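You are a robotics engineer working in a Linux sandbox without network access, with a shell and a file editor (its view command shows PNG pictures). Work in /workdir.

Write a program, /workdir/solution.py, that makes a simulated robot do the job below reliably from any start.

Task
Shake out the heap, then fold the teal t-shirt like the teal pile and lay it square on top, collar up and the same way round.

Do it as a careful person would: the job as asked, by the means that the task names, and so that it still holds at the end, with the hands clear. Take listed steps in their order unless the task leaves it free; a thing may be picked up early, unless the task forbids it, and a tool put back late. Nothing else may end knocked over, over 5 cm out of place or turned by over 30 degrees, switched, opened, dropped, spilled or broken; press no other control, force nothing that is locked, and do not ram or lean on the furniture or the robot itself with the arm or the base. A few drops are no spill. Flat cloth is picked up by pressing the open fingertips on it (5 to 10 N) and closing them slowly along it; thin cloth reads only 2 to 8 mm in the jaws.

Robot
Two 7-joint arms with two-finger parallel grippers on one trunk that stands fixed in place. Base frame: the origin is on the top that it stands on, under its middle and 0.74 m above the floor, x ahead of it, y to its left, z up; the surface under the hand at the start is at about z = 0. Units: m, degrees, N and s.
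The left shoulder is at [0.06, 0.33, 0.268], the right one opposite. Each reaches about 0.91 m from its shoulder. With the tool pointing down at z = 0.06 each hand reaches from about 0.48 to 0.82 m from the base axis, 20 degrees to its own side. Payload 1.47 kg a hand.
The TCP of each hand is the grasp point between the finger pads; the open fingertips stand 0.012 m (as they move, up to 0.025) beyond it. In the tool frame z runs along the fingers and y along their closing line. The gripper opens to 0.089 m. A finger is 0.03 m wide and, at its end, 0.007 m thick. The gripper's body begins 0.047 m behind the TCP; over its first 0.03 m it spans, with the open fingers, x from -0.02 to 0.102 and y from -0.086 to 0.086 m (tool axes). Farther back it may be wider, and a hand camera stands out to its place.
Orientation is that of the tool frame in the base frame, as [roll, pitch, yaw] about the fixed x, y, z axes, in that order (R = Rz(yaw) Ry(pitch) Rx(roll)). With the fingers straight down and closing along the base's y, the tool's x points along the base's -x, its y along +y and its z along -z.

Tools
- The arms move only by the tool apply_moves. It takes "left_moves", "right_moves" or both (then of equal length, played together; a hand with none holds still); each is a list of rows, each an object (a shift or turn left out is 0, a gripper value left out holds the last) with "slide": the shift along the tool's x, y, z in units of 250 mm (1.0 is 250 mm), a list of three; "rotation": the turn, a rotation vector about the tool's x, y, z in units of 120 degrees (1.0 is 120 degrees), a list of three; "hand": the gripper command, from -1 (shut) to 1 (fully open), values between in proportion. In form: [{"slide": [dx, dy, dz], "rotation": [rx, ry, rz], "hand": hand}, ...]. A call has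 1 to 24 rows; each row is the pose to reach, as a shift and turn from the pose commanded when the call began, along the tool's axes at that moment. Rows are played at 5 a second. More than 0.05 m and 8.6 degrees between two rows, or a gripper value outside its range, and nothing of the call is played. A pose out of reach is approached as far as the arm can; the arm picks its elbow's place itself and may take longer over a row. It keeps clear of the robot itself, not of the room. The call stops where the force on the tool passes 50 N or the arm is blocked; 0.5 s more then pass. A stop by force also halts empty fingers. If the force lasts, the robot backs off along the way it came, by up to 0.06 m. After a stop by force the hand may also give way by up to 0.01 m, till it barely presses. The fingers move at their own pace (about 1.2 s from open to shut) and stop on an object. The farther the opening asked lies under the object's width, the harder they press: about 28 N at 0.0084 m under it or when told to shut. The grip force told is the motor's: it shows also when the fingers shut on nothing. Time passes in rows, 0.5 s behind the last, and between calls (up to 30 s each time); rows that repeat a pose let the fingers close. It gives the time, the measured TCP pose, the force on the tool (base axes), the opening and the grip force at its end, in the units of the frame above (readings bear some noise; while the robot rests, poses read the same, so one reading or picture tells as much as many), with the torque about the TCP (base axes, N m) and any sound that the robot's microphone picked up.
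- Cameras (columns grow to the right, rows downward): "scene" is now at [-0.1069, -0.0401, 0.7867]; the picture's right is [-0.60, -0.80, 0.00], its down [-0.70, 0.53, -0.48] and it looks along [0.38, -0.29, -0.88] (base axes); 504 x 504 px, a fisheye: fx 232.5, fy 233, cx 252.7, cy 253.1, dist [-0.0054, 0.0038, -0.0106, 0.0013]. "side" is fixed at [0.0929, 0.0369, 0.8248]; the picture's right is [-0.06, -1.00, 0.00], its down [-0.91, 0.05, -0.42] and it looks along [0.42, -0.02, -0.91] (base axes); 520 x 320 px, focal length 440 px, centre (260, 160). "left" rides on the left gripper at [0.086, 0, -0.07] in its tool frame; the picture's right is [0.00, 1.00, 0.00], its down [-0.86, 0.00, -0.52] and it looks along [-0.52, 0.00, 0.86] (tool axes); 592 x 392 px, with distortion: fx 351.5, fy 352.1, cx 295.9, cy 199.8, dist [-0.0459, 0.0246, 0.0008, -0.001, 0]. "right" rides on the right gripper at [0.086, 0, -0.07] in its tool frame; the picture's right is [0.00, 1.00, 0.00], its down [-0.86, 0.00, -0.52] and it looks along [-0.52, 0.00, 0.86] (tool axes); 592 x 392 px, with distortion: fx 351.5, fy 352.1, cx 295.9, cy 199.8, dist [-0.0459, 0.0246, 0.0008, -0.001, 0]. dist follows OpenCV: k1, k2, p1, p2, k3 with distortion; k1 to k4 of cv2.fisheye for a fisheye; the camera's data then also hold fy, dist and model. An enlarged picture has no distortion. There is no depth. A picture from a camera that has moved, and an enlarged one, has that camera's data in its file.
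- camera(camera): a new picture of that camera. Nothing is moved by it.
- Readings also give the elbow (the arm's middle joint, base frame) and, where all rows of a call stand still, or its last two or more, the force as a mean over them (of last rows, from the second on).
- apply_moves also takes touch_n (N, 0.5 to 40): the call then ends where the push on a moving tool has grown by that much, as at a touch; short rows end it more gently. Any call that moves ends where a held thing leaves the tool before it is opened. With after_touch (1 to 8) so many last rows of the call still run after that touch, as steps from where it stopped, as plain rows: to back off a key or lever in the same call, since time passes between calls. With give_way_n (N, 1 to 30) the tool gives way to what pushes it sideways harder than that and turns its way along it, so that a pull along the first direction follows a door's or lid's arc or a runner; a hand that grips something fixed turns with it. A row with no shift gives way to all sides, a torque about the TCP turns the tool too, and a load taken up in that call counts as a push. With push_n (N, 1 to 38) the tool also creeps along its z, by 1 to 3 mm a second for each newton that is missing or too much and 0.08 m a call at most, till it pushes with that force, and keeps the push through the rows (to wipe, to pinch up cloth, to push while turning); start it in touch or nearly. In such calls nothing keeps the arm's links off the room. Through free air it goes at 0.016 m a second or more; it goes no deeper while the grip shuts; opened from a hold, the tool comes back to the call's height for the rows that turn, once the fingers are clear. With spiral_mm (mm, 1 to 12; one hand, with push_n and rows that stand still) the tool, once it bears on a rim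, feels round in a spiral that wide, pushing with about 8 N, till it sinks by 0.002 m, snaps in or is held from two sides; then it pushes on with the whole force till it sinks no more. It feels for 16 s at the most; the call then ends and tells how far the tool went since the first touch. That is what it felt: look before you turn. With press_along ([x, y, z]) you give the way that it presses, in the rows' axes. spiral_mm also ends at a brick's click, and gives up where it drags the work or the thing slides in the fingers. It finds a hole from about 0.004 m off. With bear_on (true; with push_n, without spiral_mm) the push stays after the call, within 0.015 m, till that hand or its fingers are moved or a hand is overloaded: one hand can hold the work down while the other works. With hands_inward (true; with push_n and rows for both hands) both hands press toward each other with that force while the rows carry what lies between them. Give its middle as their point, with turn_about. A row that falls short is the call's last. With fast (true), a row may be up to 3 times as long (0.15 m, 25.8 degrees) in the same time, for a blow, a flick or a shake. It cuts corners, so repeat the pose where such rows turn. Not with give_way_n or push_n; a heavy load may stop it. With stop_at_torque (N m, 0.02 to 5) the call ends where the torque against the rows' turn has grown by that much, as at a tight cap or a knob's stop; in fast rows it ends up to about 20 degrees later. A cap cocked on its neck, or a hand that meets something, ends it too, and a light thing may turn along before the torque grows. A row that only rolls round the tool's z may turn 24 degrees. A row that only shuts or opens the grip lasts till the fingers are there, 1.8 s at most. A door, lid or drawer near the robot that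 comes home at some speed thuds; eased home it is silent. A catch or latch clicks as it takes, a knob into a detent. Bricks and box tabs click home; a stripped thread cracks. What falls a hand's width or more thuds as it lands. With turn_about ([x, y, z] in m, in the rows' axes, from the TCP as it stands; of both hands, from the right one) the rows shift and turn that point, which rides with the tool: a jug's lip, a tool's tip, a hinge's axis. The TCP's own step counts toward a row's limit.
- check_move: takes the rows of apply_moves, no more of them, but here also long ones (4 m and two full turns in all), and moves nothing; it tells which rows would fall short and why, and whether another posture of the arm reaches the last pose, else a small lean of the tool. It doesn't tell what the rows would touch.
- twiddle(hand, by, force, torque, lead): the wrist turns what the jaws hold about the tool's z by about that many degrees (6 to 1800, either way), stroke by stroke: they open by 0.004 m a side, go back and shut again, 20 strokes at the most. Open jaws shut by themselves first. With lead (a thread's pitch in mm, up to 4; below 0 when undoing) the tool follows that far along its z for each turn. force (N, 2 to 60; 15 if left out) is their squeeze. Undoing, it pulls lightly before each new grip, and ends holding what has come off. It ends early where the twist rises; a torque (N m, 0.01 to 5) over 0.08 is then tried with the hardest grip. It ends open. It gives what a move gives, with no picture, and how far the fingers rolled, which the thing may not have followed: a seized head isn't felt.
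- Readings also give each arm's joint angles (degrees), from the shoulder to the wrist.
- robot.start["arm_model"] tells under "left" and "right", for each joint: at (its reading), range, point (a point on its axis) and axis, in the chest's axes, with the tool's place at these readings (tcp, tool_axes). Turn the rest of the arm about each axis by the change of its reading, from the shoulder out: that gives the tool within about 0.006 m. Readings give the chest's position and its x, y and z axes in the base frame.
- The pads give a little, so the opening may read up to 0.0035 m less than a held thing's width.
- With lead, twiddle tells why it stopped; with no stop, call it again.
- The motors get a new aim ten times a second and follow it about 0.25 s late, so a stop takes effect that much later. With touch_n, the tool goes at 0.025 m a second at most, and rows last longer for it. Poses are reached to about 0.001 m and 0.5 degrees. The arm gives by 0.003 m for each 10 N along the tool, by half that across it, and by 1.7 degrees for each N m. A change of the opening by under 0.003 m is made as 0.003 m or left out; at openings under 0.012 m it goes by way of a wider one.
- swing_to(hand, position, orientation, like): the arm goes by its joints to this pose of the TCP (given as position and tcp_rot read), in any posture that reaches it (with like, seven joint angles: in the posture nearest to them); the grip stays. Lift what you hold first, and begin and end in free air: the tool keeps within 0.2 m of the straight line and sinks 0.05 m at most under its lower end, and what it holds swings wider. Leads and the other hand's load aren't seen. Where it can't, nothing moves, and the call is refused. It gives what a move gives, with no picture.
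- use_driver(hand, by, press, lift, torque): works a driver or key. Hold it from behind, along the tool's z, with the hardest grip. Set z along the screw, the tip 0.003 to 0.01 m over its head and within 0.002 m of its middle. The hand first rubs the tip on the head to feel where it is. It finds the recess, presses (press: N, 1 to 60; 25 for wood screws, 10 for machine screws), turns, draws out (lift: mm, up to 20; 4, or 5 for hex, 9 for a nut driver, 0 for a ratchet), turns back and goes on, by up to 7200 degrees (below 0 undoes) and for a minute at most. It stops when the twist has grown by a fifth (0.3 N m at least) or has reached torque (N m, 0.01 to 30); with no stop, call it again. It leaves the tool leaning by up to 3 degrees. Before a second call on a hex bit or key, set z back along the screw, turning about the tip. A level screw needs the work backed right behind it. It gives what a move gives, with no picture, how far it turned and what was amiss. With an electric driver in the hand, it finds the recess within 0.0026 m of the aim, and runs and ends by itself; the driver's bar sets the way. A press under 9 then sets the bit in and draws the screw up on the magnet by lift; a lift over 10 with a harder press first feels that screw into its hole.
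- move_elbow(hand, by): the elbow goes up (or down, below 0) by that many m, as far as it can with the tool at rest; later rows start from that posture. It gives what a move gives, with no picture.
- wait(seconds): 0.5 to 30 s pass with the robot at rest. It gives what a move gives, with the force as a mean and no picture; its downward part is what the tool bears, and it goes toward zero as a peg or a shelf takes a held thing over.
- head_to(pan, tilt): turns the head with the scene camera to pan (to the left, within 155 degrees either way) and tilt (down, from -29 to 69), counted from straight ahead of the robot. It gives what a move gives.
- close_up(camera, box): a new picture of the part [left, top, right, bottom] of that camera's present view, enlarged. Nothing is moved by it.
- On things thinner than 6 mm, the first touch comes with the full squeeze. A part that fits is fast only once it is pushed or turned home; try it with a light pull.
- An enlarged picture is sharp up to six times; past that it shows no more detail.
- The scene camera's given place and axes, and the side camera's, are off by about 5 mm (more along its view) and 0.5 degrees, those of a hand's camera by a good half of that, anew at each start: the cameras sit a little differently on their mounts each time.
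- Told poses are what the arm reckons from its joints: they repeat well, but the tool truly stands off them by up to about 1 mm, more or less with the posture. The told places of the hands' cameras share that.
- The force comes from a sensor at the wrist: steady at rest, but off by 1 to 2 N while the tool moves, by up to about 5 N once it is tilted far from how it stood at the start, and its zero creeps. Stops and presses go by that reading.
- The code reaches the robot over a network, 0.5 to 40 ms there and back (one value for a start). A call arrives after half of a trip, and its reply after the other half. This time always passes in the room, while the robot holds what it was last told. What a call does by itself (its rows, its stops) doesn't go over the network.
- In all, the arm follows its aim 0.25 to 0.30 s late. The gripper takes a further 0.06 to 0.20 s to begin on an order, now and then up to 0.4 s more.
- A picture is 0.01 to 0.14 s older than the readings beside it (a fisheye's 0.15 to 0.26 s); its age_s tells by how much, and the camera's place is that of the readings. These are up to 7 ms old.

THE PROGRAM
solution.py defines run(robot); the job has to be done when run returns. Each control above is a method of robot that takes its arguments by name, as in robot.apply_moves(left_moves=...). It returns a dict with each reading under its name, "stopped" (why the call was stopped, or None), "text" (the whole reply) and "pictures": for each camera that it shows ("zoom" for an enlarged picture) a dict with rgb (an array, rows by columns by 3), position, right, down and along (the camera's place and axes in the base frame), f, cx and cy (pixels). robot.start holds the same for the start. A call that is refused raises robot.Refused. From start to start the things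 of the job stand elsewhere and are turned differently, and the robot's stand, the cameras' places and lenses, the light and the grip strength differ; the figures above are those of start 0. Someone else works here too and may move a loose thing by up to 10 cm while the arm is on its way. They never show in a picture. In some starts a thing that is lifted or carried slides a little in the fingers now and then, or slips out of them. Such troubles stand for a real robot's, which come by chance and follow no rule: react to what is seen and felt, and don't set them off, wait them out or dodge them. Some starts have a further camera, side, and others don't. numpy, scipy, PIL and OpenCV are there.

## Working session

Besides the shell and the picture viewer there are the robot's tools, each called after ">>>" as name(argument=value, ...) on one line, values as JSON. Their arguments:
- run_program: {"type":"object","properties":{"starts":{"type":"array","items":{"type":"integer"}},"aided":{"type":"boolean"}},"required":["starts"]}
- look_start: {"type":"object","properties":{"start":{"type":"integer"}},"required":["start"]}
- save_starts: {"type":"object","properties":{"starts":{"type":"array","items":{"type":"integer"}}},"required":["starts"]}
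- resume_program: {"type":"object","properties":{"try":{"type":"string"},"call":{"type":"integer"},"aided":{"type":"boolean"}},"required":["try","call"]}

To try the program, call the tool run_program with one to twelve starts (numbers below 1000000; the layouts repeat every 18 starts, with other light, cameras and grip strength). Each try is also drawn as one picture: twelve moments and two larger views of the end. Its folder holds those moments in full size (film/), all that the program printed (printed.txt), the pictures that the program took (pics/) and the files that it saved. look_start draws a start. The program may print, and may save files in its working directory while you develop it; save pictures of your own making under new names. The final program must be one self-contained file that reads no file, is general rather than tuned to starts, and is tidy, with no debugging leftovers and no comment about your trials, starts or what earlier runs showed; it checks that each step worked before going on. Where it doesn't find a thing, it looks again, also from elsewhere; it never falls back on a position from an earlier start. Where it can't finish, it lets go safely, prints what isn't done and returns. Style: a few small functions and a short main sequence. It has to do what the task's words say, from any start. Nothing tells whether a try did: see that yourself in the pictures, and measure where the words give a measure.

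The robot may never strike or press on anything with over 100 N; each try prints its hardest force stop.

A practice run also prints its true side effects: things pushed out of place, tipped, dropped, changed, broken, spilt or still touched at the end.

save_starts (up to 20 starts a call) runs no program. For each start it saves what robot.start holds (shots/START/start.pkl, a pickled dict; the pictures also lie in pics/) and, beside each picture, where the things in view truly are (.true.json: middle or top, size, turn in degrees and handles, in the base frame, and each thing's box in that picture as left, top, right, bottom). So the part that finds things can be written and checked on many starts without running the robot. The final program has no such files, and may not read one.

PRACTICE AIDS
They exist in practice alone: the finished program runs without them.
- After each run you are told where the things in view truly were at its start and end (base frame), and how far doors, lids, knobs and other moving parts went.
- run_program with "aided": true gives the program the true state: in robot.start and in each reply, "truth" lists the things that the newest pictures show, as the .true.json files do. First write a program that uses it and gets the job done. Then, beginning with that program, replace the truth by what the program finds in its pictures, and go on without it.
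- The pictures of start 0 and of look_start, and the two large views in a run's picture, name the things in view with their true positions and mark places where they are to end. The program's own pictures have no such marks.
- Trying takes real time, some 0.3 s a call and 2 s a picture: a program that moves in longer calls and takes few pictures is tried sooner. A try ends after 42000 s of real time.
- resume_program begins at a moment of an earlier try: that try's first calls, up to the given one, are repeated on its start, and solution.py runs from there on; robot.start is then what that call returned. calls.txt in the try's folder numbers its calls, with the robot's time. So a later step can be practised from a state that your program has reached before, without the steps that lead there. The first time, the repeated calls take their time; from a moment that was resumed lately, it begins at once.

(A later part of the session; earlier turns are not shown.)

>>> run_program(starts=[1,3,6,8,13,15,25,28,47,101,202,303])

```text
start 1: the program ran to its end; ended at 14 s after 9 calls; force stops 0; side effects: none; picture: runs/005_start1/film.png
truly, at the start (base frame, m): teal t-shirt middle [0.441, 0.033, 0.032], its own corners (two of the hem, then the upper outer ends) [[0.445, -0.046, 0.001], [0.436, 0.026, 0.001], [0.539, 0.082, 0.001], [0.364, -0.022, 0.001]], the middle of its top edge [0.463, 0.117, 0.005], 21% lying open; folded teal t-shirt middle [0.319, 0.274, 0.031], turned -91.0 degrees; folded teal t-shirt middle [0.318, 0.276, 0.01], turned -93.0 degrees; storm peg middle [0.36, 0.47, 0.008], turned -82.0 degrees; storm peg middle [0.42, 0.47, 0.008], turned -100.0 degrees; peg tin middle [0.25, 0.47, 0.02], turned -90.0 degrees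; laundry tray middle [0.597, 0.339, 0.03], turned -88.0 degrees
truly, at the end (base frame, m): teal t-shirt middle [0.441, 0.033, 0.032], its own corners (two of the hem, then the upper outer ends) [[0.445, -0.046, 0.001], [0.436, 0.026, 0.001], [0.539, 0.082, 0.001], [0.364, -0.022, 0.001]], the middle of its top edge [0.463, 0.117, 0.005], 21% lying open; folded orange shorts middle [0.31, -0.527, 0.008], turned -91.0 degrees; folded orange shorts middle [0.329, -0.525, 0.024], turned -89.0 degrees; orange shorts middle [0.614, -0.499, 0.038], its own corners (two of the hem, then the upper outer ends) [[0.568, -0.489, 0.005], [0.577, -0.619, 0.005], [0.682, -0.617, 0.01], [0.707, -0.469, 0.006]], the middle of its top edge [0.634, -0.575, 0.005], 18% lying open; laundry tray middle [0.62, -0.52, 0.03], turned -90.0 degrees; peg tin middle [0.25, 0.47, 0.02], turned -90.0 degrees; storm peg middle [0.36, 0.47, 0.008], turned -82.0 degrees; storm peg middle [0.42, 0.47, 0.008], turned -100.0 degrees; folded teal t-shirt middle [0.319, 0.274, 0.031], turned -91.0 degrees; folded teal t-shirt middle [0.318, 0.276, 0.01], turned -93.0 degrees
wall 11:21:18 /workdir/runs/005_start1 ['scene', 'right', 'left', 'side']
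 t=2.7 real=11 | l [0.3498, 0.3002, 0.3502] [-179.9, 0.1, -89.8] w=0.0888 F=[0.2, 0.3, 0.1] | r [0.3, -0.4996, 0.3504] [179.8, -0.1, 89.9] w=0.0888 F=[0.0, -0.1, 0.1]
 t=4.8 real=21 | l [0.3011, 0.4994, 0.3501] [179.9, 0.0, -1.2] w=0.0888 F=[-0.4, 0.4, -0.2] | r [0.2508, -0.6205, 0.3502] [179.8, 0.1, 1.3] w=0.0888 F=[-0.1, -0.2, -0.2]
[0.2, -39.9, -23.3, 127.8, -14.6, 89.8, -19.3] [-23.4, -28.6, -24.8, 120.9, -11.8, 85.5, -46.0]
 t=4.8 real=22 | l [0.3011, 0.4994, 0.3501] [179.9, 0.0, -1.2] w=0.0888 F=[-0.4, 0.4, -0.2] | r [0.2508, -0.6205, 0.3502] [179.8, 0.1, 1.3] w=0.0888 F=[-0.1, -0.2, -0.2]
 t=8.6 real=41 | l [0.3011, 0.4994, 0.3501] [179.9, 0.0, -1.2] w=0.0888 F=[-0.4, 0.5, 0.1] | r [0.4502, -0.3308, 0.041] [-179.7, 0.0, 0.7] w=0.0393 F=[0.4, 1.4, 0.1]
stopped: stopped in row 1 (right hand): the force on the tool changed by as much as was asked; the commanded pose now lies on the row's line, as far along as the tool got
 t=10.1 real=52 | l [0.3011, 0.4995, 0.3501] [179.9, 0.0, -1.2] w=0.0888 F=[-0.4, 0.6, 0.0] | r [0.4494, -0.3313, 0.0273] [179.7, 0.2, 1.1] w=0.0396 F=[-0.8, -0.2, 1.1]
 t=11.6 real=59 | l [0.3011, 0.4995, 0.3501] [179.9, 0.0, -1.2] w=0.0888 F=[-0.4, 0.6, 0.0] | r [0.4507, -0.3287, 0.0387] [-179.8, 0.2, 1.1] w=0.0396 F=[-0.1, -0.1, 0.0]
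 t=12.4 real=63 | l [0.301, 0.4995, 0.3501] [179.9, 0.0, -1.2] w=0.0888 F=[-0.4, 0.6, 0.1] | r [0.45, -0.3296, 0.024] [-179.9, -0.2, 0.6] w=0.0396 F=[-3.5, 0.4, 7.3]
 t=13.7 real=70 | l [0.301, 0.4995, 0.3501] [179.9, 0.0, -1.2] w=0.0888 F=[-0.3, 0.4, 0.1] | r [0.4524, -0.3301, 0.025] [-180.0, 0.0, 1.0] w=0.0073 F=[-4.4, -0.6, 21.2]
wall 11:22:28

start 3: the program ran to its end; ended at 13 s after 9 calls; force stops 0; side effects: none; picture: runs/005_start3/film.png
truly, at the start (base frame, m): teal t-shirt middle [0.459, -0.073, 0.032], its own corners (two of the hem, then the upper outer ends) [[0.455, 0.006, 0.001], [0.464, -0.066, 0.001], [0.361, -0.123, 0.001], [0.536, -0.018, 0.001]], the middle of its top edge [0.437, -0.157, 0.005], 20% lying open; folded teal t-shirt middle [0.306, 0.182, 0.031], turned -103.0 degrees; folded teal t-shirt middle [0.304, 0.184, 0.01], turned -105.0 degrees; laundry tray middle [0.61, 0.212, 0.03], turned -91.0 degrees; storm peg middle [0.42, 0.37, 0.008], turned -100.0 degrees; storm peg middle [0.36, 0.37, 0.008], turned -82.0 degrees; peg tin middle [0.25, 0.37, 0.02], turned -90.0 degrees
truly, at the end (base frame, m): teal t-shirt middle [0.459, -0.073, 0.032], its own corners (two of the hem, then the upper outer ends) [[0.455, 0.006, 0.001], [0.464, -0.066, 0.001], [0.361, -0.123, 0.001], [0.536, -0.018, 0.001]], the middle of its top edge [0.437, -0.157, 0.005], 20% lying open; folded orange shorts middle [0.309, -0.627, 0.008], turned -91.0 degrees; folded orange shorts middle [0.329, -0.624, 0.024], turned -89.0 degrees; orange shorts middle [0.613, -0.6, 0.038], its own corners (two of the hem, then the upper outer ends) [[0.568, -0.589, 0.005], [0.577, -0.719, 0.005], [0.681, -0.718, 0.01],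 [0.707, -0.57, 0.006]], the middle of its top edge [0.634, -0.675, 0.005], 18% lying open; laundry tray middle [0.62, -0.62, 0.03], turned -90.0 degrees; peg tin middle [0.25, 0.37, 0.02], turned -90.0 degrees; storm peg middle [0.36, 0.37, 0.008], turned -82.0 degrees; storm peg middle [0.42, 0.37, 0.008], turned -100.0 degrees
wall 11:22:09 /workdir/runs/005_start3 ['scene', 'right', 'left', 'side']
 t=2.9 real=11 | l [0.3491, 0.2994, 0.3499] [-179.9, 0.0, -89.9] w=0.0888 F=[0.2, -0.2, 0.0] | r [0.2987, -0.4999, 0.35] [-179.9, 0.1, 89.9] w=0.0888 F=[0.4, -0.8, 0.1]
 t=4.3 real=17 | l [0.3008, 0.5016, 0.35] [179.8, -0.2, -0.7] w=0.0888 F=[-0.1, -0.2, -0.1] | r [0.2512, -0.6206, 0.3501] [-179.9, 0.0, 0.7] w=0.0888 F=[0.4, -0.6, 0.3]
[-25.4, -35.7, -7.0, 128.3, -3.9, 87.1, -31.6] [-2.4, -35.2, -38.6, 120.1, -21.0, 89.0, -35.8]
 t=4.3 real=19 | l [0.3008, 0.5016, 0.35] [179.8, -0.2, -0.7] w=0.0888 F=[-0.1, -0.2, -0.1] | r [0.2512, -0.6206, 0.3501] [-179.9, 0.0, 0.7] w=0.0888 F=[0.4, -0.6, 0.3]
 t=8.1 real=34 | l [0.3013, 0.5006, 0.3498] [179.9, 0.0, -1.1] w=0.0888 F=[0.3, 0.0, 0.1] | r [0.4491, -0.329, 0.0407] [179.8, -0.3, 1.4] w=0.0400 F=[0.4, -0.3, -0.1]
stopped: stopped in row 1 (right hand): the force on the tool changed by as much as was asked; the commanded pose now lies on the row's line, as far along as the tool got
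 t=9.7 real=42 | l [0.3013, 0.5007, 0.3499] [179.9, 0.0, -1.1] w=0.0888 F=[0.3, 0.0, 0.0] | r [0.449, -0.3292, 0.0241] [-180.0, 0.2, 1.4] w=0.0400 F=[-0.3, -0.6, 1.0]
 t=11.3 real=50 | l [0.3013, 0.5007, 0.3499] [179.9, 0.0, -1.1] w=0.0888 F=[0.1, 0.0, 0.1] | r [0.4494, -0.3291, 0.04] [180.0, 0.0, 0.9] w=0.0400 F=[-0.2, -0.6, 0.0]
 t=12.0 real=53 | l [0.3012, 0.5007, 0.3499] [179.9, -0.1, -1.1] w=0.0888 F=[0.3, 0.1, 0.0] | r [0.4513, -0.3303, 0.0239] [180.0, 0.0, 0.9] w=0.0403 F=[-4.3, -0.2, 11.1]
 t=13.4 real=59 | l [0.3012, 0.5007, 0.3498] [179.9, -0.1, -1.1] w=0.0888 F=[0.2, 0.0, 0.1] | r [0.4521, -0.3303, 0.0241] [180.0, -0.1, 0.9] w=0.0000 F=[-3.2, -1.2, 16.7]
wall 11:23:07

start 6: the program ran to its end; ended at 15 s after 9 calls; force stops 0; side effects: none; picture: runs/005_start6/film.png
truly, at the start (base frame, m): teal t-shirt middle [0.391, -0.017, 0.032], its own corners (two of the hem, then the upper outer ends) [[0.395, -0.096, 0.001], [0.386, -0.024, 0.001], [0.489, 0.032, 0.001], [0.314, -0.072, 0.001]], the middle of its top edge [0.413, 0.067, 0.005], 21% lying open; folded teal t-shirt middle [0.293, 0.237, 0.031], turned -76.0 degrees; folded teal t-shirt middle [0.292, 0.246, 0.01], turned -78.0 degrees; laundry tray middle [0.57, 0.31, 0.03], turned -90.0 degrees; storm peg middle [0.37, 0.42, 0.008], turned -100.0 degrees; storm peg middle [0.31, 0.42, 0.008], turned -82.0 degrees
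truly, at the end (base frame, m): teal t-shirt middle [0.391, -0.017, 0.032], its own corners (two of the hem, then the upper outer ends) [[0.395, -0.096, 0.001], [0.386, -0.024, 0.001], [0.489, 0.032, 0.001], [0.314, -0.072, 0.001]], the middle of its top edge [0.413, 0.067, 0.005], 21% lying open; orange shorts middle [0.563, -0.55, 0.038], its own corners (two of the hem, then the upper outer ends) [[0.518, -0.539, 0.005], [0.527, -0.669, 0.005], [0.631, -0.668, 0.01], [0.657, -0.52, 0.006]], the middle of its top edge [0.584, -0.625, 0.005], 18% lying open; laundry tray middle [0.57, -0.57, 0.03], turned -90.0 degrees; folded orange shorts middle [0.259, -0.577, 0.008], turned -91.0 degrees; folded orange shorts middle [0.279, -0.574, 0.024], turned -89.0 degrees; storm peg middle [0.31, 0.42, 0.008], turned -82.0 degrees; storm peg middle [0.37, 0.42, 0.008], turned -100.0 degrees; peg tin middle [0.2, 0.42, 0.02], turned -90.0 degrees; folded teal t-shirt middle [0.293, 0.237, 0.031], turned -76.0 degrees; folded teal t-shirt middle [0.292, 0.246, 0.01], turned -78.0 degrees; leaflet middle [0.881, -0.35, 0.133], turned 90.0 degrees
wall 11:21:18 /workdir/runs/005_start6 ['scene', 'right', 'left', 'side']
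 t=3.3 real=13 | l [0.3501, 0.2997, 0.35] [179.9, 0.0, -90.1] w=0.0888 F=[0.1, 0.1, 0.0] | r [0.3008, -0.499, 0.3495] [179.8, 0.1, 90.1] w=0.0888 F=[0.1, 0.1, 0.1]
 t=5.5 real=23 | l [0.3001, 0.4993, 0.3499] [179.8, -0.2, -1.2] w=0.0888 F=[0.1, 0.0, -0.2] | r [0.2499, -0.621, 0.3511] [-179.9, 0.2, 0.9] w=0.0888 F=[0.1, 0.2, 0.0]
[-5.9, -38.8, -19.7, 128.2, -11.9, 88.8, -22.5] [-6.0, -33.7, -36.5, 120.0, -19.3, 88.5, -37.9]
 t=5.5 real=26 | l [0.3001, 0.4993, 0.3499] [179.8, -0.2, -1.2] w=0.0888 F=[0.1, 0.0, -0.2] | r [0.2499, -0.621, 0.3511] [-179.9, 0.2, 0.9] w=0.0888 F=[0.1, 0.2, 0.0]
 t=9.3 real=40 | l [0.3001, 0.4993, 0.3499] [179.8, -0.2, -1.2] w=0.0888 F=[-0.2, 0.1, 0.1] | r [0.4496, -0.3302, 0.0397] [-180.0, 0.2, 0.8] w=0.0396 F=[0.2, 0.1, 0.0]
stopped: stopped in row 1 (right hand): the force on the tool changed by as much as was asked; the commanded pose now lies on the row's line, as far along as the tool got
 t=10.9 real=46 | l [0.3001, 0.4994, 0.3499] [179.8, -0.2, -1.2] w=0.0888 F=[0.2, -0.1, 0.0] | r [0.4498, -0.3306, 0.0244] [180.0, 0.0, 1.0] w=0.0396 F=[0.3, 0.2, 0.5]
 t=12.5 real=54 | l [0.3001, 0.4993, 0.3499] [179.8, -0.2, -1.2] w=0.0888 F=[-0.1, -0.1, 0.1] | r [0.4494, -0.3285, 0.0386] [180.0, 0.0, 1.0] w=0.0396 F=[0.1, 0.2, 0.0]
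 t=13.3 real=57 | l [0.3001, 0.4993, 0.3499] [179.8, -0.2, -1.2] w=0.0888 F=[0.0, 0.0, 0.0] | r [0.4501, -0.3301, 0.0242] [-179.9, 0.0, 1.0] w=0.0400 F=[-3.6, 0.9, 8.3]
 t=14.6 real=63 | l [0.3, 0.4994, 0.3499] [179.8, -0.2, -1.2] w=0.0888 F=[0.0, -0.1, -0.1] | r [0.4515, -0.3309, 0.0244] [180.0, -0.1, 0.9] w=0.0000 F=[-3.4, -0.3, 15.3]
wall 11:22:21

start 8: the program ran to its end; ended at 12 s after 9 calls; force stops 0; side effects: none; picture: runs/005_start8/film.png
truly, at the start (base frame, m): teal t-shirt middle [0.441, -0.067, 0.032], its own corners (two of the hem, then the upper outer ends) [[0.445, -0.146, 0.001], [0.436, -0.074, 0.001], [0.539, -0.018, 0.001], [0.364, -0.122, 0.001]], the middle of its top edge [0.463, 0.017, 0.005], 21% lying open; folded teal t-shirt middle [0.302, 0.167, 0.031], turned -69.0 degrees; folded teal t-shirt middle [0.3, 0.171, 0.01], turned -71.0 degrees; laundry tray middle [0.603, 0.247, 0.03], turned -93.0 degrees; folded orange shorts middle [0.329, -0.624, 0.024], turned -89.0 degrees; storm peg middle [0.36, 0.37, 0.008], turned -82.0 degrees; storm peg middle [0.42, 0.37, 0.008], turned -100.0 degrees; folded orange shorts middle [0.309, -0.627, 0.008], turned -91.0 degrees
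truly, at the end (base frame, m): teal t-shirt middle [0.441, -0.067, 0.032], its own corners (two of the hem, then the upper outer ends) [[0.445, -0.146, 0.001], [0.436, -0.074, 0.001], [0.539, -0.018, 0.001], [0.364, -0.122, 0.001]], the middle of its top edge [0.463, 0.017, 0.005], 21% lying open; folded orange shorts middle [0.309, -0.627, 0.008], turned -91.0 degrees; folded orange shorts middle [0.329, -0.624, 0.024], turned -89.0 degrees; orange shorts middle [0.613, -0.6, 0.038], its own corners (two of the hem, then the upper outer ends) [[0.568, -0.589, 0.005], [0.577, -0.719, 0.005], [0.681, -0.718, 0.01], [0.707, -0.57, 0.006]], the middle of its top edge [0.634, -0.675, 0.005], 18% lying open; laundry tray middle [0.62, -0.62, 0.03], turned -90.0 degrees; peg tin middle [0.25, 0.37, 0.02], turned -90.0 degrees; storm peg middle [0.36, 0.37, 0.008], turned -82.0 degrees; storm peg middle [0.42, 0.37, 0.008], turned -100.0 degrees
wall 11:21:17 /workdir/runs/005_start8 ['scene', 'right', 'left', 'side']
 t=3.1 real=13 | l [0.3497, 0.3001, 0.3502] [-180.0, 0.0, -89.7] w=0.0888 F=[-0.2, 0.0, 0.1] | r [0.2996, -0.4999, 0.3498] [179.7, -0.1, 89.9] w=0.0888 F=[0.1, -0.1, 0.5]
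 t=4.4 real=19 | l [0.3003, 0.5007, 0.3495] [180.0, -0.2, -0.9] w=0.0888 F=[-0.4, -0.5, 0.2] | r [0.2505, -0.6201, 0.351] [-179.7, 0.4, 0.8] w=0.0888 F=[0.4, 0.4, 0.1]
[-11.8, -37.6, -16.0, 128.4, -9.6, 88.0, -25.1] [4.1, -38.0, -41.9, 119.3, -24.3, 91.3, -32.3]
 t=4.4 real=21 | l [0.3003, 0.5007, 0.3495] [180.0, -0.2, -0.9] w=0.0888 F=[-0.4, -0.5, 0.2] | r [0.2505, -0.6201, 0.351] [-179.7, 0.4, 0.8] w=0.0888 F=[0.4, 0.4, 0.1]
 t=7.5 real=32 | l [0.301, 0.5005, 0.3502] [-179.8, -0.2, -1.3] w=0.0888 F=[-0.1, -0.4, 0.1] | r [0.4492, -0.3311, 0.0382] [179.6, 0.2, 1.2] w=0.0397 F=[0.4, 0.3, 0.4]
stopped: stopped in row 1 (right hand): the force on the tool changed by as much as was asked; the commanded pose now lies on the row's line, as far along as the tool got
 t=8.9 real=39 | l [0.301, 0.5005, 0.3501] [-179.8, -0.2, -1.3] w=0.0888 F=[-0.1, -0.3, 0.2] | r [0.4498, -0.3298, 0.0244] [179.7, 0.0, 1.3] w=0.0397 F=[0.1, 0.3, 1.2]
 t=9.7 real=42 | l [0.301, 0.5006, 0.3501] [-179.8, -0.2, -1.3] w=0.0888 F=[-0.1, -0.3, 0.2] | r [0.4493, -0.3311, 0.0394] [-179.8, -0.1, 0.8] w=0.0397 F=[0.2, 0.3, 0.4]
 t=10.5 real=45 | l [0.301, 0.5005, 0.3501] [-179.8, -0.2, -1.3] w=0.0888 F=[-0.1, -0.3, 0.1] | r [0.4508, -0.3306, 0.024] [-179.9, 0.0, 0.7] w=0.0399 F=[-3.2, -0.7, 9.6]
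stopped: stopped in row 1 (right hand): the held thing left the tool; the commanded pose is now the measured one
 t=12.0 real=52 | l [0.301, 0.5005, 0.3501] [-179.8, -0.2, -1.3] w=0.0888 F=[0.1, -0.3, 0.1] | r [0.4513, -0.3291, 0.0243] [-180.0, 0.1, 1.5] w=0.0000 F=[-0.8, 0.2, 3.3]
wall 11:22:09

start 13: the program ran to its end; ended at 14 s after 9 calls; force stops 0; side effects: none; picture: runs/005_start13/film.png
truly, at the start (base frame, m): teal t-shirt middle [0.459, -0.073, 0.032], its own corners (two of the hem, then the upper outer ends) [[0.455, 0.006, 0.001], [0.464, -0.066, 0.001], [0.361, -0.123, 0.001], [0.536, -0.018, 0.001]], the middle of its top edge [0.437, -0.157, 0.005], 20% lying open; folded teal t-shirt middle [0.302, 0.146, 0.031], turned -94.0 degrees; folded teal t-shirt middle [0.3, 0.145, 0.01], turned -96.0 degrees; storm peg middle [0.36, 0.37, 0.008], turned -82.0 degrees; storm peg middle [0.42, 0.37, 0.008], turned -100.0 degrees; laundry tray middle [0.602, 0.236, 0.03], turned -96.0 degrees; peg tin middle [0.25, 0.37, 0.02], turned -90.0 degrees
truly, at the end (base frame, m): teal t-shirt middle [0.459, -0.073, 0.032], its own corners (two of the hem, then the upper outer ends) [[0.455, 0.006, 0.001], [0.464, -0.066, 0.001], [0.361, -0.123, 0.001], [0.536, -0.018, 0.001]], the middle of its top edge [0.437, -0.157, 0.005], 20% lying open; folded orange shorts middle [0.309, -0.627, 0.008], turned -91.0 degrees; folded orange shorts middle [0.329, -0.624, 0.024], turned -89.0 degrees; orange shorts middle [0.613, -0.6, 0.038], its own corners (two of the hem, then the upper outer ends) [[0.568, -0.589, 0.005], [0.577, -0.719, 0.005], [0.681, -0.718, 0.01], [0.707, -0.57, 0.006]], the middle of its top edge [0.634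, -0.675, 0.005], 18% lying open; laundry tray middle [0.62, -0.62, 0.03], turned -90.0 degrees; peg tin middle [0.25, 0.37, 0.02], turned -90.0 degrees; storm peg middle [0.36, 0.37, 0.008], turned -82.0 degrees; storm peg middle [0.42, 0.37, 0.008], turned -100.0 degrees
wall 11:22:05 /workdir/runs/005_start13 ['scene', 'right', 'left', 'side']
 t=3.3 real=13 | l [0.3506, 0.2989, 0.35] [180.0, 0.0, -89.9] w=0.0888 F=[0.1, -0.1, -0.1] | r [0.2993, -0.5003, 0.3498] [179.8, 0.0, 90.0] w=0.0888 F=[-0.2, 0.1, -0.1]
 t=5.5 real=22 | l [0.2998, 0.5005, 0.3504] [179.9, -0.1, -0.9] w=0.0888 F=[0.0, -0.1, 0.0] | r [0.2503, -0.6187, 0.3503] [-179.8, 0.1, 1.0] w=0.0888 F=[0.1, 0.2, 0.0]
[-1.5, -39.7, -22.5, 127.9, -14.0, 89.6, -20.0] [-5.0, -34.3, -36.9, 120.3, -19.7, 88.7, -37.2]
 t=5.5 real=24 | l [0.2998, 0.5005, 0.3504] [179.9, -0.1, -0.9] w=0.0888 F=[0.0, -0.1, 0.0] | r [0.2503, -0.6187, 0.3503] [-179.8, 0.1, 1.0] w=0.0888 F=[0.1, 0.2, 0.0]
 t=8.5 real=36 | l [0.2998, 0.5005, 0.3504] [179.9, -0.1, -1.0] w=0.0888 F=[0.0, -0.1, -0.1] | r [0.4495, -0.3311, 0.0385] [179.9, 0.3, 0.9] w=0.0397 F=[0.2, 0.2, 0.4]
stopped: stopped in row 1 (right hand): the force on the tool changed by as much as was asked; the commanded pose now lies on the row's line, as far along as the tool got
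 t=10.0 real=42 | l [0.2998, 0.5005, 0.3504] [179.9, -0.1, -0.9] w=0.0888 F=[0.1, -0.1, -0.2] | r [0.4497, -0.331, 0.0244] [179.9, 0.1, 1.0] w=0.0397 F=[0.6, 0.0, 1.2]
 t=11.5 real=48 | l [0.2998, 0.5005, 0.3504] [179.9, -0.1, -1.0] w=0.0888 F=[0.0, -0.1, -0.1] | r [0.4504, -0.33, 0.0397] [179.8, 0.0, 0.9] w=0.0397 F=[0.1, 0.2, 0.1]
 t=12.3 real=53 | l [0.2998, 0.5005, 0.3504] [179.9, -0.1, -1.0] w=0.0888 F=[0.1, 0.0, -0.1] | r [0.4513, -0.33, 0.0244] [-180.0, -0.1, 0.9] w=0.0397 F=[-1.4, 1.0, 6.9]
 t=13.6 real=59 | l [0.2997, 0.5006, 0.3504] [179.9, -0.1, -0.9] w=0.0888 F=[-0.1, -0.1, -0.1] | r [0.4511, -0.33, 0.0245] [-180.0, -0.2, 1.3] w=0.0000 F=[-2.4, -0.7, 15.0]
wall 11:23:04

start 15: the program ran to its end; ended at 13 s after 9 calls; force stops 0; side effects: none; picture: runs/005_start15/film.png
truly, at the start (base frame, m): teal t-shirt middle [0.441, -0.067, 0.032], its own corners (two of the hem, then the upper outer ends) [[0.445, -0.146, 0.001], [0.436, -0.074, 0.001], [0.539, -0.018, 0.001], [0.364, -0.122, 0.001]], the middle of its top edge [0.463, 0.017, 0.005], 21% lying open; folded teal t-shirt middle [0.347, 0.146, 0.031], turned -87.0 degrees; folded teal t-shirt middle [0.347, 0.151, 0.01], turned -89.0 degrees; laundry tray middle [0.611, 0.251, 0.03], turned -89.0 degrees; storm peg middle [0.36, 0.37, 0.008], turned -82.0 degrees; storm peg middle [0.42, 0.37, 0.008], turned -100.0 degrees
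truly, at the end (base frame, m): teal t-shirt middle [0.441, -0.067, 0.032], its own corners (two of the hem, then the upper outer ends) [[0.445, -0.146, 0.001], [0.436, -0.074, 0.001], [0.539, -0.018, 0.001], [0.364, -0.122, 0.001]], the middle of its top edge [0.463, 0.017, 0.005], 21% lying open; folded orange shorts middle [0.309, -0.627, 0.008], turned -91.0 degrees; folded orange shorts middle [0.329, -0.624, 0.024], turned -89.0 degrees; orange shorts middle [0.613, -0.6, 0.038], its own corners (two of the hem, then the upper outer ends) [[0.568, -0.589, 0.005], [0.577, -0.719, 0.005], [0.681, -0.718, 0.01], [0.707, -0.57, 0.006]], the middle of its top edge [0.634, -0.675, 0.005], 18% lying open; laundry tray middle [0.62, -0.62, 0.03], turned -90.0 degrees; peg tin middle [0.25, 0.37, 0.02], turned -90.0 degrees; storm peg middle [0.36, 0.37, 0.008], turned -82.0 degrees; storm peg middle [0.42, 0.37, 0.008], turned -100.0 degrees
wall 11:21:18 /workdir/runs/005_start15 ['scene', 'right', 'left', 'side']
 t=3.4 real=14 | l [0.351, 0.2999, 0.3505] [179.8, 0.2, -90.1] w=0.0889 F=[0.6, -0.2, -0.1] | r [0.3015, -0.4993, 0.3498] [-180.0, 0.0, 90.1] w=0.0889 F=[0.0, -0.1, 0.0]
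 t=4.7 real=20 | l [0.2989, 0.5003, 0.3486] [179.6, -0.3, -0.6] w=0.0889 F=[0.3, -0.2, 0.0] | r [0.2493, -0.6204, 0.3503] [-179.9, 0.2, 0.7] w=0.0889 F=[-0.3, 0.5, 0.1]
[-16.9, -37.0, -12.9, 128.7, -7.2, 87.6, -27.5] [5.4, -39.3, -42.6, 119.6, -25.4, 91.5, -31.3]
 t=4.7 real=21 | l [0.2989, 0.5003, 0.3486] [179.6, -0.3, -0.6] w=0.0889 F=[0.3, -0.2, 0.0] | r [0.2493, -0.6204, 0.3503] [-179.9, 0.2, 0.7] w=0.0889 F=[-0.3, 0.5, 0.1]
 t=8.5 real=35 | l [0.2993, 0.499, 0.3487] [179.8, -0.2, -0.8] w=0.0889 F=[0.6, 0.0, -0.3] | r [0.4485, -0.3311, 0.0402] [180.0, -0.2, 1.2] w=0.0396 F=[0.0, 0.1, 0.0]
stopped: stopped in row 1 (right hand): the force on the tool changed by as much as was asked; the commanded pose now lies on the row's line, as far along as the tool got
 t=10.0 real=43 | l [0.2992, 0.499, 0.3487] [179.8, -0.2, -0.8] w=0.0889 F=[0.6, 0.1, -0.3] | r [0.4498, -0.3299, 0.0243] [180.0, -0.1, 1.2] w=0.0396 F=[0.0, 0.0, 1.6]
 t=11.6 real=50 | l [0.2992, 0.499, 0.3487] [179.8, -0.2, -0.8] w=0.0889 F=[0.5, 0.1, -0.2] | r [0.4502, -0.3288, 0.0392] [180.0, -0.1, 0.8] w=0.0396 F=[0.0, 0.0, -0.1]
 t=12.3 real=53 | l [0.2992, 0.499, 0.3487] [179.8, -0.2, -0.8] w=0.0889 F=[0.5, 0.1, -0.2] | r [0.4501, -0.331, 0.0243] [-179.9, 0.2, 1.2] w=0.0400 F=[-4.4, -0.9, 10.6]
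 t=13.0 real=56 | l [0.2992, 0.499, 0.3487] [179.8, -0.2, -0.8] w=0.0889 F=[0.6, 0.2, -0.3] | r [0.4518, -0.3297, 0.025] [179.9, 0.0, 1.1] w=0.0022 F=[1.7, 0.1, 2.5]
wall 11:22:15

start 25: the program ran to its end; ended at 11 s after 9 calls; force stops 1, the hardest at 50 N; side effects: line shorts pile is still touched; picture: runs/005_start25/film.png
truly, at the start (base frame, m): teal t-shirt middle [0.441, 0.033, 0.032], its own corners (two of the hem, then the upper outer ends) [[0.445, -0.046, 0.001], [0.436, 0.026, 0.001], [0.539, 0.082, 0.001], [0.364, -0.022, 0.001]], the middle of its top edge [0.463, 0.117, 0.005], 21% lying open; folded teal t-shirt middle [0.284, 0.28, 0.031], turned -94.0 degrees; folded teal t-shirt middle [0.283, 0.279, 0.01], turned -97.0 degrees; folded orange shorts middle [0.329, -0.524, 0.024], turned -89.0 degrees; storm peg middle [0.36, 0.47, 0.008], turned -82.0 degrees
truly, at the end (base frame, m): teal t-shirt middle [0.441, 0.033, 0.032], its own corners (two of the hem, then the upper outer ends) [[0.445, -0.046, 0.001], [0.436, 0.026, 0.001], [0.539, 0.082, 0.001], [0.364, -0.022, 0.001]], the middle of its top edge [0.463, 0.117, 0.005], 21% lying open; folded orange shorts middle [0.309, -0.527, 0.008], turned -91.0 degrees; folded orange shorts middle [0.328, -0.524, 0.024], turned -89.0 degrees; orange shorts middle [0.613, -0.5, 0.038], its own corners (two of the hem, then the upper outer ends) [[0.568, -0.489, 0.005], [0.577, -0.619, 0.005], [0.681, -0.618, 0.01], [0.707, -0.47, 0.006]], the middle of its top edge [0.634, -0.575, 0.005], 18% lying open; laundry tray middle [0.62, -0.52, 0.03], turned -90.0 degrees; peg tin middle [0.25, 0.47, 0.02], turned -90.0 degrees; storm peg middle [0.36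, 0.47, 0.008], turned -82.0 degrees; storm peg middle [0.42, 0.47, 0.008], turned -100.0 degrees; folded teal t-shirt middle [0.284, 0.28, 0.031], turned -94.0 degrees; folded teal t-shirt middle [0.283, 0.279, 0.01], turned -97.0 degrees
wall 11:22:12 /workdir/runs/005_start25 ['scene', 'right', 'left', 'side']
 t=3.1 real=13 | l [0.3504, 0.3005, 0.3501] [-179.8, 0.2, -89.8] w=0.0887 F=[0.0, -0.1, 0.3] | r [0.2997, -0.4998, 0.3504] [179.7, -0.3, 89.9] w=0.0887 F=[-0.1, -0.1, 0.4]
 t=4.6 real=19 | l [0.2998, 0.5008, 0.3498] [179.8, 0.2, -1.2] w=0.0887 F=[0.4, 0.0, 0.2] | r [0.2504, -0.6207, 0.3507] [179.6, 0.5, 0.9] w=0.0887 F=[-0.1, 0.2, 0.1]
[-2.0, -39.3, -22.3, 127.8, -13.7, 89.6, -20.7] [4.6, -38.5, -41.8, 119.6, -25.2, 91.2, -31.9]
 t=4.6 real=20 | l [0.2998, 0.5008, 0.3498] [179.8, 0.2, -1.2] w=0.0887 F=[0.4, 0.0, 0.2] | r [0.2504, -0.6207, 0.3507] [179.6, 0.5, 0.9] w=0.0887 F=[-0.1, 0.2, 0.1]
 t=7.6 real=33 | l [0.3003, 0.4998, 0.3498] [179.7, 0.2, -1.1] w=0.0887 F=[0.1, 0.0, 0.0] | r [0.4496, -0.3283, 0.041] [179.9, 0.3, 1.0] w=0.0401 F=[0.1, 0.1, 0.3]
stopped: stopped in row 1 (right hand): the force on the tool changed by as much as was asked; the commanded pose now lies on the row's line, as far along as the tool got
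 t=9.1 real=43 | l [0.3003, 0.5, 0.3498] [179.7, 0.2, -1.1] w=0.0887 F=[0.1, -0.1, 0.2] | r [0.4512, -0.3295, 0.0269] [179.8, -0.4, 1.0] w=0.0401 F=[-0.9, 0.7, 1.7]
 t=9.8 real=48 | l [0.3002, 0.5001, 0.3497] [179.7, 0.2, -1.1] w=0.0887 F=[0.1, 0.0, 0.1] | r [0.4492, -0.3294, 0.0392] [-179.6, 0.0, 0.9] w=0.0401 F=[0.0, 0.0, 0.0]
 t=10.6 real=52 | l [0.3002, 0.5, 0.3498] [179.7, 0.2, -1.1] w=0.0887 F=[0.2, -0.2, 0.1] | r [0.4511, -0.33, 0.0263] [179.5, 0.0, 1.3] w=0.0405 F=[-4.9, 1.9, 13.8]
stopped: stopped in row 1 (right hand): the force on the tool passed its limit at 50 N (the readings are from after the stop); the commanded pose is now the measured one
 t=11.4 real=57 | l [0.3003, 0.5, 0.3498] [179.7, 0.2, -1.1] w=0.0887 F=[-0.1, 0.1, 0.1] | r [0.451, -0.3323, 0.025] [179.4, -0.1, 1.1] w=0.0236 F=[-0.6, -1.8, 2.6]
wall 11:23:09

start 28: the program ran to its end; ended at 13 s after 9 calls; force stops 0; side effects: none; picture: runs/005_start28/film.png
truly, at the start (base frame, m): teal t-shirt middle [0.441, -0.067, 0.032], its own corners (two of the hem, then the upper outer ends) [[0.445, -0.146, 0.001], [0.436, -0.074, 0.001], [0.539, -0.018, 0.001], [0.364, -0.122, 0.001]], the middle of its top edge [0.463, 0.017, 0.005], 21% lying open; folded teal t-shirt middle [0.344, 0.176, 0.031], turned -83.0 degrees; folded teal t-shirt middle [0.344, 0.184, 0.01], turned -85.0 degrees; orange shorts middle [0.613, -0.6, 0.038], its own corners (two of the hem, then the upper outer ends) [[0.568, -0.589, 0.005], [0.577, -0.719, 0.005], [0.681, -0.718, 0.01], [0.707, -0.57, 0.006]], the middle of its top edge [0.634, -0.675, 0.005], 18% lying open; folded orange shorts middle [0.329, -0.624, 0.024], turned -89.0 degrees; folded orange shorts middle [0.309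, -0.627, 0.008], turned -91.0 degrees; laundry tray middle [0.62, -0.62, 0.03], turned -90.0 degrees; storm peg middle [0.36, 0.37, 0.008], turned -82.0 degrees; storm peg middle [0.42, 0.37, 0.008], turned -100.0 degrees; laundry tray middle [0.615, 0.244, 0.03], turned -91.0 degrees; peg tin middle [0.25, 0.37, 0.02], turned -90.0 degrees
truly, at the end (base frame, m): teal t-shirt middle [0.441, -0.067, 0.032], its own corners (two of the hem, then the upper outer ends) [[0.445, -0.146, 0.001], [0.436, -0.074, 0.001], [0.539, -0.018, 0.001], [0.364, -0.122, 0.001]], the middle of its top edge [0.463, 0.017, 0.005], 21% lying open; folded orange shorts middle [0.309, -0.627, 0.008], turned -91.0 degrees; folded orange shorts middle [0.329, -0.624, 0.024], turned -89.0 degrees; orange shorts middle [0.613, -0.6, 0.038], its own corners (two of the hem, then the upper outer ends) [[0.568, -0.589, 0.005], [0.577, -0.719, 0.005], [0.681, -0.718, 0.01], [0.707, -0.57, 0.006]], the middle of its top edge [0.634, -0.675, 0.005], 18% lying open; laundry tray middle [0.62, -0.62, 0.03], turned -90.0 degrees; peg tin middle [0.25, 0.37, 0.02], turned -90.0 degrees; storm peg middle [0.36, 0.37, 0.008], turned -82.0 degrees; storm peg middle [0.42, 0.37, 0.008], turned -100.0 degrees
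wall 11:22:10 /workdir/runs/005_start28 ['scene', 'right', 'left', 'side']
 t=3.2 real=13 | l [0.3506, 0.2992, 0.3505] [179.9, 0.2, -90.1] w=0.0888 F=[0.0, 0.0, 0.1] | r [0.2997, -0.4999, 0.3505] [179.8, 0.0, 89.8] w=0.0888 F=[-0.2, -0.1, 0.0]
 t=4.6 real=18 | l [0.2986, 0.5013, 0.3494] [179.6, -0.2, -0.4] w=0.0888 F=[0.1, 0.3, 0.3] | r [0.2499, -0.6207, 0.35] [-180.0, 0.2, 0.9] w=0.0888 F=[0.2, 0.1, -0.1]
[-2.4, -39.7, -22.3, 128.2, -13.6, 89.3, -20.1] [-2.1, -35.5, -38.7, 120.1, -21.3, 89.2, -35.7]
 t=4.6 real=20 | l [0.2986, 0.5013, 0.3494] [179.6, -0.2, -0.4] w=0.0888 F=[0.1, 0.3, 0.3] | r [0.2499, -0.6207, 0.35] [-180.0, 0.2, 0.9] w=0.0888 F=[0.2, 0.1, -0.1]
 t=7.7 real=32 | l [0.299, 0.5004, 0.3491] [179.8, -0.2, -0.7] w=0.0888 F=[-0.2, -0.1, 0.1] | r [0.4491, -0.3283, 0.0393] [179.8, 0.3, 1.3] w=0.0396 F=[0.1, -0.1, 0.5]
stopped: stopped in row 1 (right hand): the force on the tool changed by as much as was asked; the commanded pose now lies on the row's line, as far along as the tool got
 t=9.2 real=40 | l [0.299, 0.5004, 0.3491] [179.7, -0.2, -0.7] w=0.0888 F=[0.3, 0.1, 0.0] | r [0.4503, -0.3296, 0.0241] [-179.8, -0.3, 1.3] w=0.0396 F=[-0.2, 0.1, 0.9]
 t=10.0 real=43 | l [0.299, 0.5004, 0.3491] [179.7, -0.2, -0.7] w=0.0888 F=[0.0, 0.3, 0.1] | r [0.4496, -0.3303, 0.0396] [179.8, 0.2, 0.9] w=0.0396 F=[0.1, 0.0, 0.0]
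 t=10.8 real=47 | l [0.299, 0.5003, 0.3491] [179.7, -0.2, -0.7] w=0.0888 F=[-0.2, 0.2, 0.0] | r [0.4501, -0.33, 0.024] [-179.8, -0.1, 0.8] w=0.0401 F=[-4.3, -0.7, 8.3]
stopped: stopped in row 1 (right hand): the held thing left the tool; the commanded pose is now the measured one
 t=12.5 real=54 | l [0.299, 0.5004, 0.3491] [179.7, -0.2, -0.7] w=0.0888 F=[0.0, -0.1, -0.1] | r [0.4517, -0.3302, 0.0241] [180.0, 0.0, 1.1] w=0.0000 F=[-1.4, 0.2, 2.2]
wall 11:23:05

start 47: the program ran to its end; ended at 15 s after 9 calls; force stops 0; side effects: none; picture: runs/005_start47/film.png
truly, at the start (base frame, m): teal t-shirt middle [0.459, -0.073, 0.032], its own corners (two of the hem, then the upper outer ends) [[0.455, 0.006, 0.001], [0.464, -0.066, 0.001], [0.361, -0.123, 0.001], [0.536, -0.018, 0.001]], the middle of its top edge [0.437, -0.157, 0.005], 20% lying open; folded teal t-shirt middle [0.324, 0.196, 0.031], turned -103.0 degrees; folded teal t-shirt middle [0.323, 0.197, 0.01], turned -106.0 degrees; folded orange shorts middle [0.329, -0.624, 0.024], turned -89.0 degrees; folded orange shorts middle [0.309, -0.627, 0.008], turned -91.0 degrees; orange shorts middle [0.613, -0.6, 0.038], its own corners (two of the hem, then the upper outer ends) [[0.568, -0.589, 0.005], [0.577, -0.719, 0.005], [0.681, -0.718, 0.01], [0.707, -0.57, 0.006]], the middle of its top edge [0.634, -0.675, 0.005], 18% lying open; storm peg middle [0.36, 0.37, 0.008], turned -82.0 degrees; storm peg middle [0.42, 0.37, 0.008], turned -100.0 degrees; laundry tray middle [0.607, 0.254, 0.03], turned -89.0 degrees; peg tin middle [0.25, 0.37, 0.02], turned -90.0 degrees; laundry tray middle [0.62, -0.62, 0.03], turned -90.0 degrees
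truly, at the end (base frame, m): teal t-shirt middle [0.459, -0.073, 0.032], its own corners (two of the hem, then the upper outer ends) [[0.455, 0.006, 0.001], [0.464, -0.066, 0.001], [0.361, -0.123, 0.001], [0.536, -0.018, 0.001]], the middle of its top edge [0.437, -0.157, 0.005], 20% lying open; folded orange shorts middle [0.309, -0.627, 0.008], turned -91.0 degrees; folded orange shorts middle [0.329, -0.624, 0.024], turned -89.0 degrees; orange shorts middle [0.613, -0.6, 0.038], its own corners (two of the hem, then the upper outer ends) [[0.568, -0.589, 0.005], [0.577, -0.719, 0.005], [0.681, -0.718, 0.01], [0.707, -0.57, 0.006]], the middle of its top edge [0.634, -0.675, 0.005], 18% lying open; laundry tray middle [0.62, -0.62, 0.03], turned -90.0 degrees; peg tin middle [0.25, 0.37, 0.02], turned -90.0 degrees; storm peg middle [0.36, 0.37, 0.008], turned -82.0 degrees; storm peg middle [0.42, 0.37, 0.008], turned -100.0 degrees; folded teal t-shirt middle [0.324, 0.196, 0.031], turned -103.0 degrees
wall 11:21:17 /workdir/runs/005_start47 ['scene', 'right', 'left', 'side']
 t=3.3 real=13 | l [0.3495, 0.2998, 0.35] [-179.8, 0.1, -90.1] w=0.0887 F=[-0.1, -0.1, 0.2] | r [0.3007, -0.5002, 0.3498] [-179.9, 0.1, 90.1] w=0.0887 F=[-0.2, -0.1, -0.1]
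 t=5.5 real=22 | l [0.3006, 0.4991, 0.3496] [-180.0, 0.1, -0.8] w=0.0887 F=[0.1, 0.1, -0.1] | r [0.2501, -0.6198, 0.35] [-179.7, -0.1, 1.1] w=0.0887 F=[0.1, 0.0, -0.1]
[-9.6, -37.8, -17.1, 128.2, -10.5, 88.5, -23.8] [-1.9, -35.7, -38.9, 120.1, -21.2, 89.3, -35.8]
 t=5.5 real=25 | l [0.3006, 0.4991, 0.3496] [-180.0, 0.1, -0.8] w=0.0887 F=[0.1, 0.1, -0.1] | r [0.2501, -0.6198, 0.35] [-179.7, -0.1, 1.1] w=0.0887 F=[0.1, 0.0, -0.1]
 t=9.3 real=38 | l [0.3006, 0.499, 0.3496] [-180.0, 0.1, -0.9] w=0.0887 F=[0.2, 0.0, -0.1] | r [0.4502, -0.3325, 0.0392] [-180.0, 0.0, 0.8] w=0.0405 F=[-0.1, 0.0, 0.1]
stopped: stopped in row 1 (right hand): the force on the tool changed by as much as was asked; the commanded pose now lies on the row's line, as far along as the tool got
 t=10.9 real=44 | l [0.3006, 0.499, 0.3496] [-180.0, 0.1, -0.9] w=0.0887 F=[0.1, -0.1, 0.1] | r [0.45, -0.3311, 0.0238] [-180.0, 0.0, 0.9] w=0.0405 F=[-0.2, 0.0, 0.9]
 t=12.5 real=52 | l [0.3006, 0.499, 0.3496] [-180.0, 0.1, -0.9] w=0.0887 F=[0.1, 0.0, -0.1] | r [0.4498, -0.3289, 0.0389] [-180.0, 0.0, 0.9] w=0.0405 F=[-0.1, 0.0, 0.0]
 t=13.9 real=58 | l [0.3006, 0.4991, 0.3496] [-180.0, 0.1, -0.9] w=0.0887 F=[-0.2, -0.1, -0.1] | r [0.4512, -0.3296, 0.0236] [180.0, 0.0, 1.2] w=0.0395 F=[-0.6, -0.1, 5.6]
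 t=15.2 real=64 | l [0.3006, 0.4991, 0.3496] [-180.0, 0.1, -0.9] w=0.0887 F=[0.2, 0.0, 0.3] | r [0.4509, -0.3309, 0.024] [180.0, 0.0, 1.2] w=0.0000 F=[-2.8, -0.5, 13.8]
wall 11:22:21

start 101: the program ran to its end; ended at 12 s after 9 calls; force stops 1, the hardest at 50 N; side effects: none; picture: runs/005_start101/film.png
truly, at the start (base frame, m): teal t-shirt middle [0.459, -0.073, 0.032], its own corners (two of the hem, then the upper outer ends) [[0.455, 0.006, 0.001], [0.464, -0.066, 0.001], [0.361, -0.122, 0.001], [0.536, -0.018, 0.001]], the middle of its top edge [0.437, -0.157, 0.005], 20% lying open; folded teal t-shirt middle [0.324, 0.196, 0.031], turned -103.0 degrees; folded teal t-shirt middle [0.323, 0.197, 0.01], turned -106.0 degrees; laundry tray middle [0.607, 0.255, 0.03], turned -89.0 degrees; storm peg middle [0.42, 0.37, 0.008], turned -100.0 degrees; storm peg middle [0.36, 0.37, 0.008], turned -82.0 degrees; peg tin middle [0.25, 0.37, 0.02], turned -90.0 degrees
truly, at the end (base frame, m): teal t-shirt middle [0.459, -0.073, 0.032], its own corners (two of the hem, then the upper outer ends) [[0.455, 0.006, 0.001], [0.464, -0.066, 0.001], [0.361, -0.122, 0.001], [0.536, -0.018, 0.001]], the middle of its top edge [0.437, -0.157, 0.005], 20% lying open; folded orange shorts middle [0.31, -0.627, 0.008], turned -91.0 degrees; folded orange shorts middle [0.329, -0.624, 0.024], turned -89.0 degrees; orange shorts middle [0.614, -0.599, 0.038], its own corners (two of the hem, then the upper outer ends) [[0.568, -0.589, 0.005], [0.577, -0.719, 0.005], [0.682, -0.717, 0.01], [0.707, -0.569, 0.006]], the middle of its top edge [0.634, -0.675, 0.005], 18% lying open; laundry tray middle [0.62, -0.62, 0.03], turned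 -90.0 degrees; peg tin middle [0.25, 0.37, 0.02], turned -90.0 degrees; storm peg middle [0.36, 0.37, 0.008], turned -82.0 degrees; storm peg middle [0.42, 0.37, 0.008], turned -100.0 degrees; folded teal t-shirt middle [0.324, 0.196, 0.031], turned -103.0 degrees
wall 11:21:17 /workdir/runs/005_start101 ['scene', 'right', 'left', 'side']
 t=2.9 real=11 | l [0.35, 0.3004, 0.3504] [-179.8, -0.3, -90.0] w=0.0887 F=[0.2, -0.1, 0.2] | r [0.299, -0.5008, 0.3497] [179.9, -0.3, 89.9] w=0.0887 F=[-0.1, -0.2, -0.3]
 t=4.4 real=18 | l [0.3001, 0.501, 0.3509] [-179.7, 0.2, -1.0] w=0.0887 F=[0.2, -0.1, 0.2] | r [0.2502, -0.6197, 0.351] [179.8, 0.2, 0.8] w=0.0887 F=[0.4, -0.7, 0.0]
[-14.4, -36.9, -14.0, 128.1, -8.8, 88.1, -26.4] [-2.5, -35.4, -38.2, 120.1, -21.2, 89.1, -35.7]
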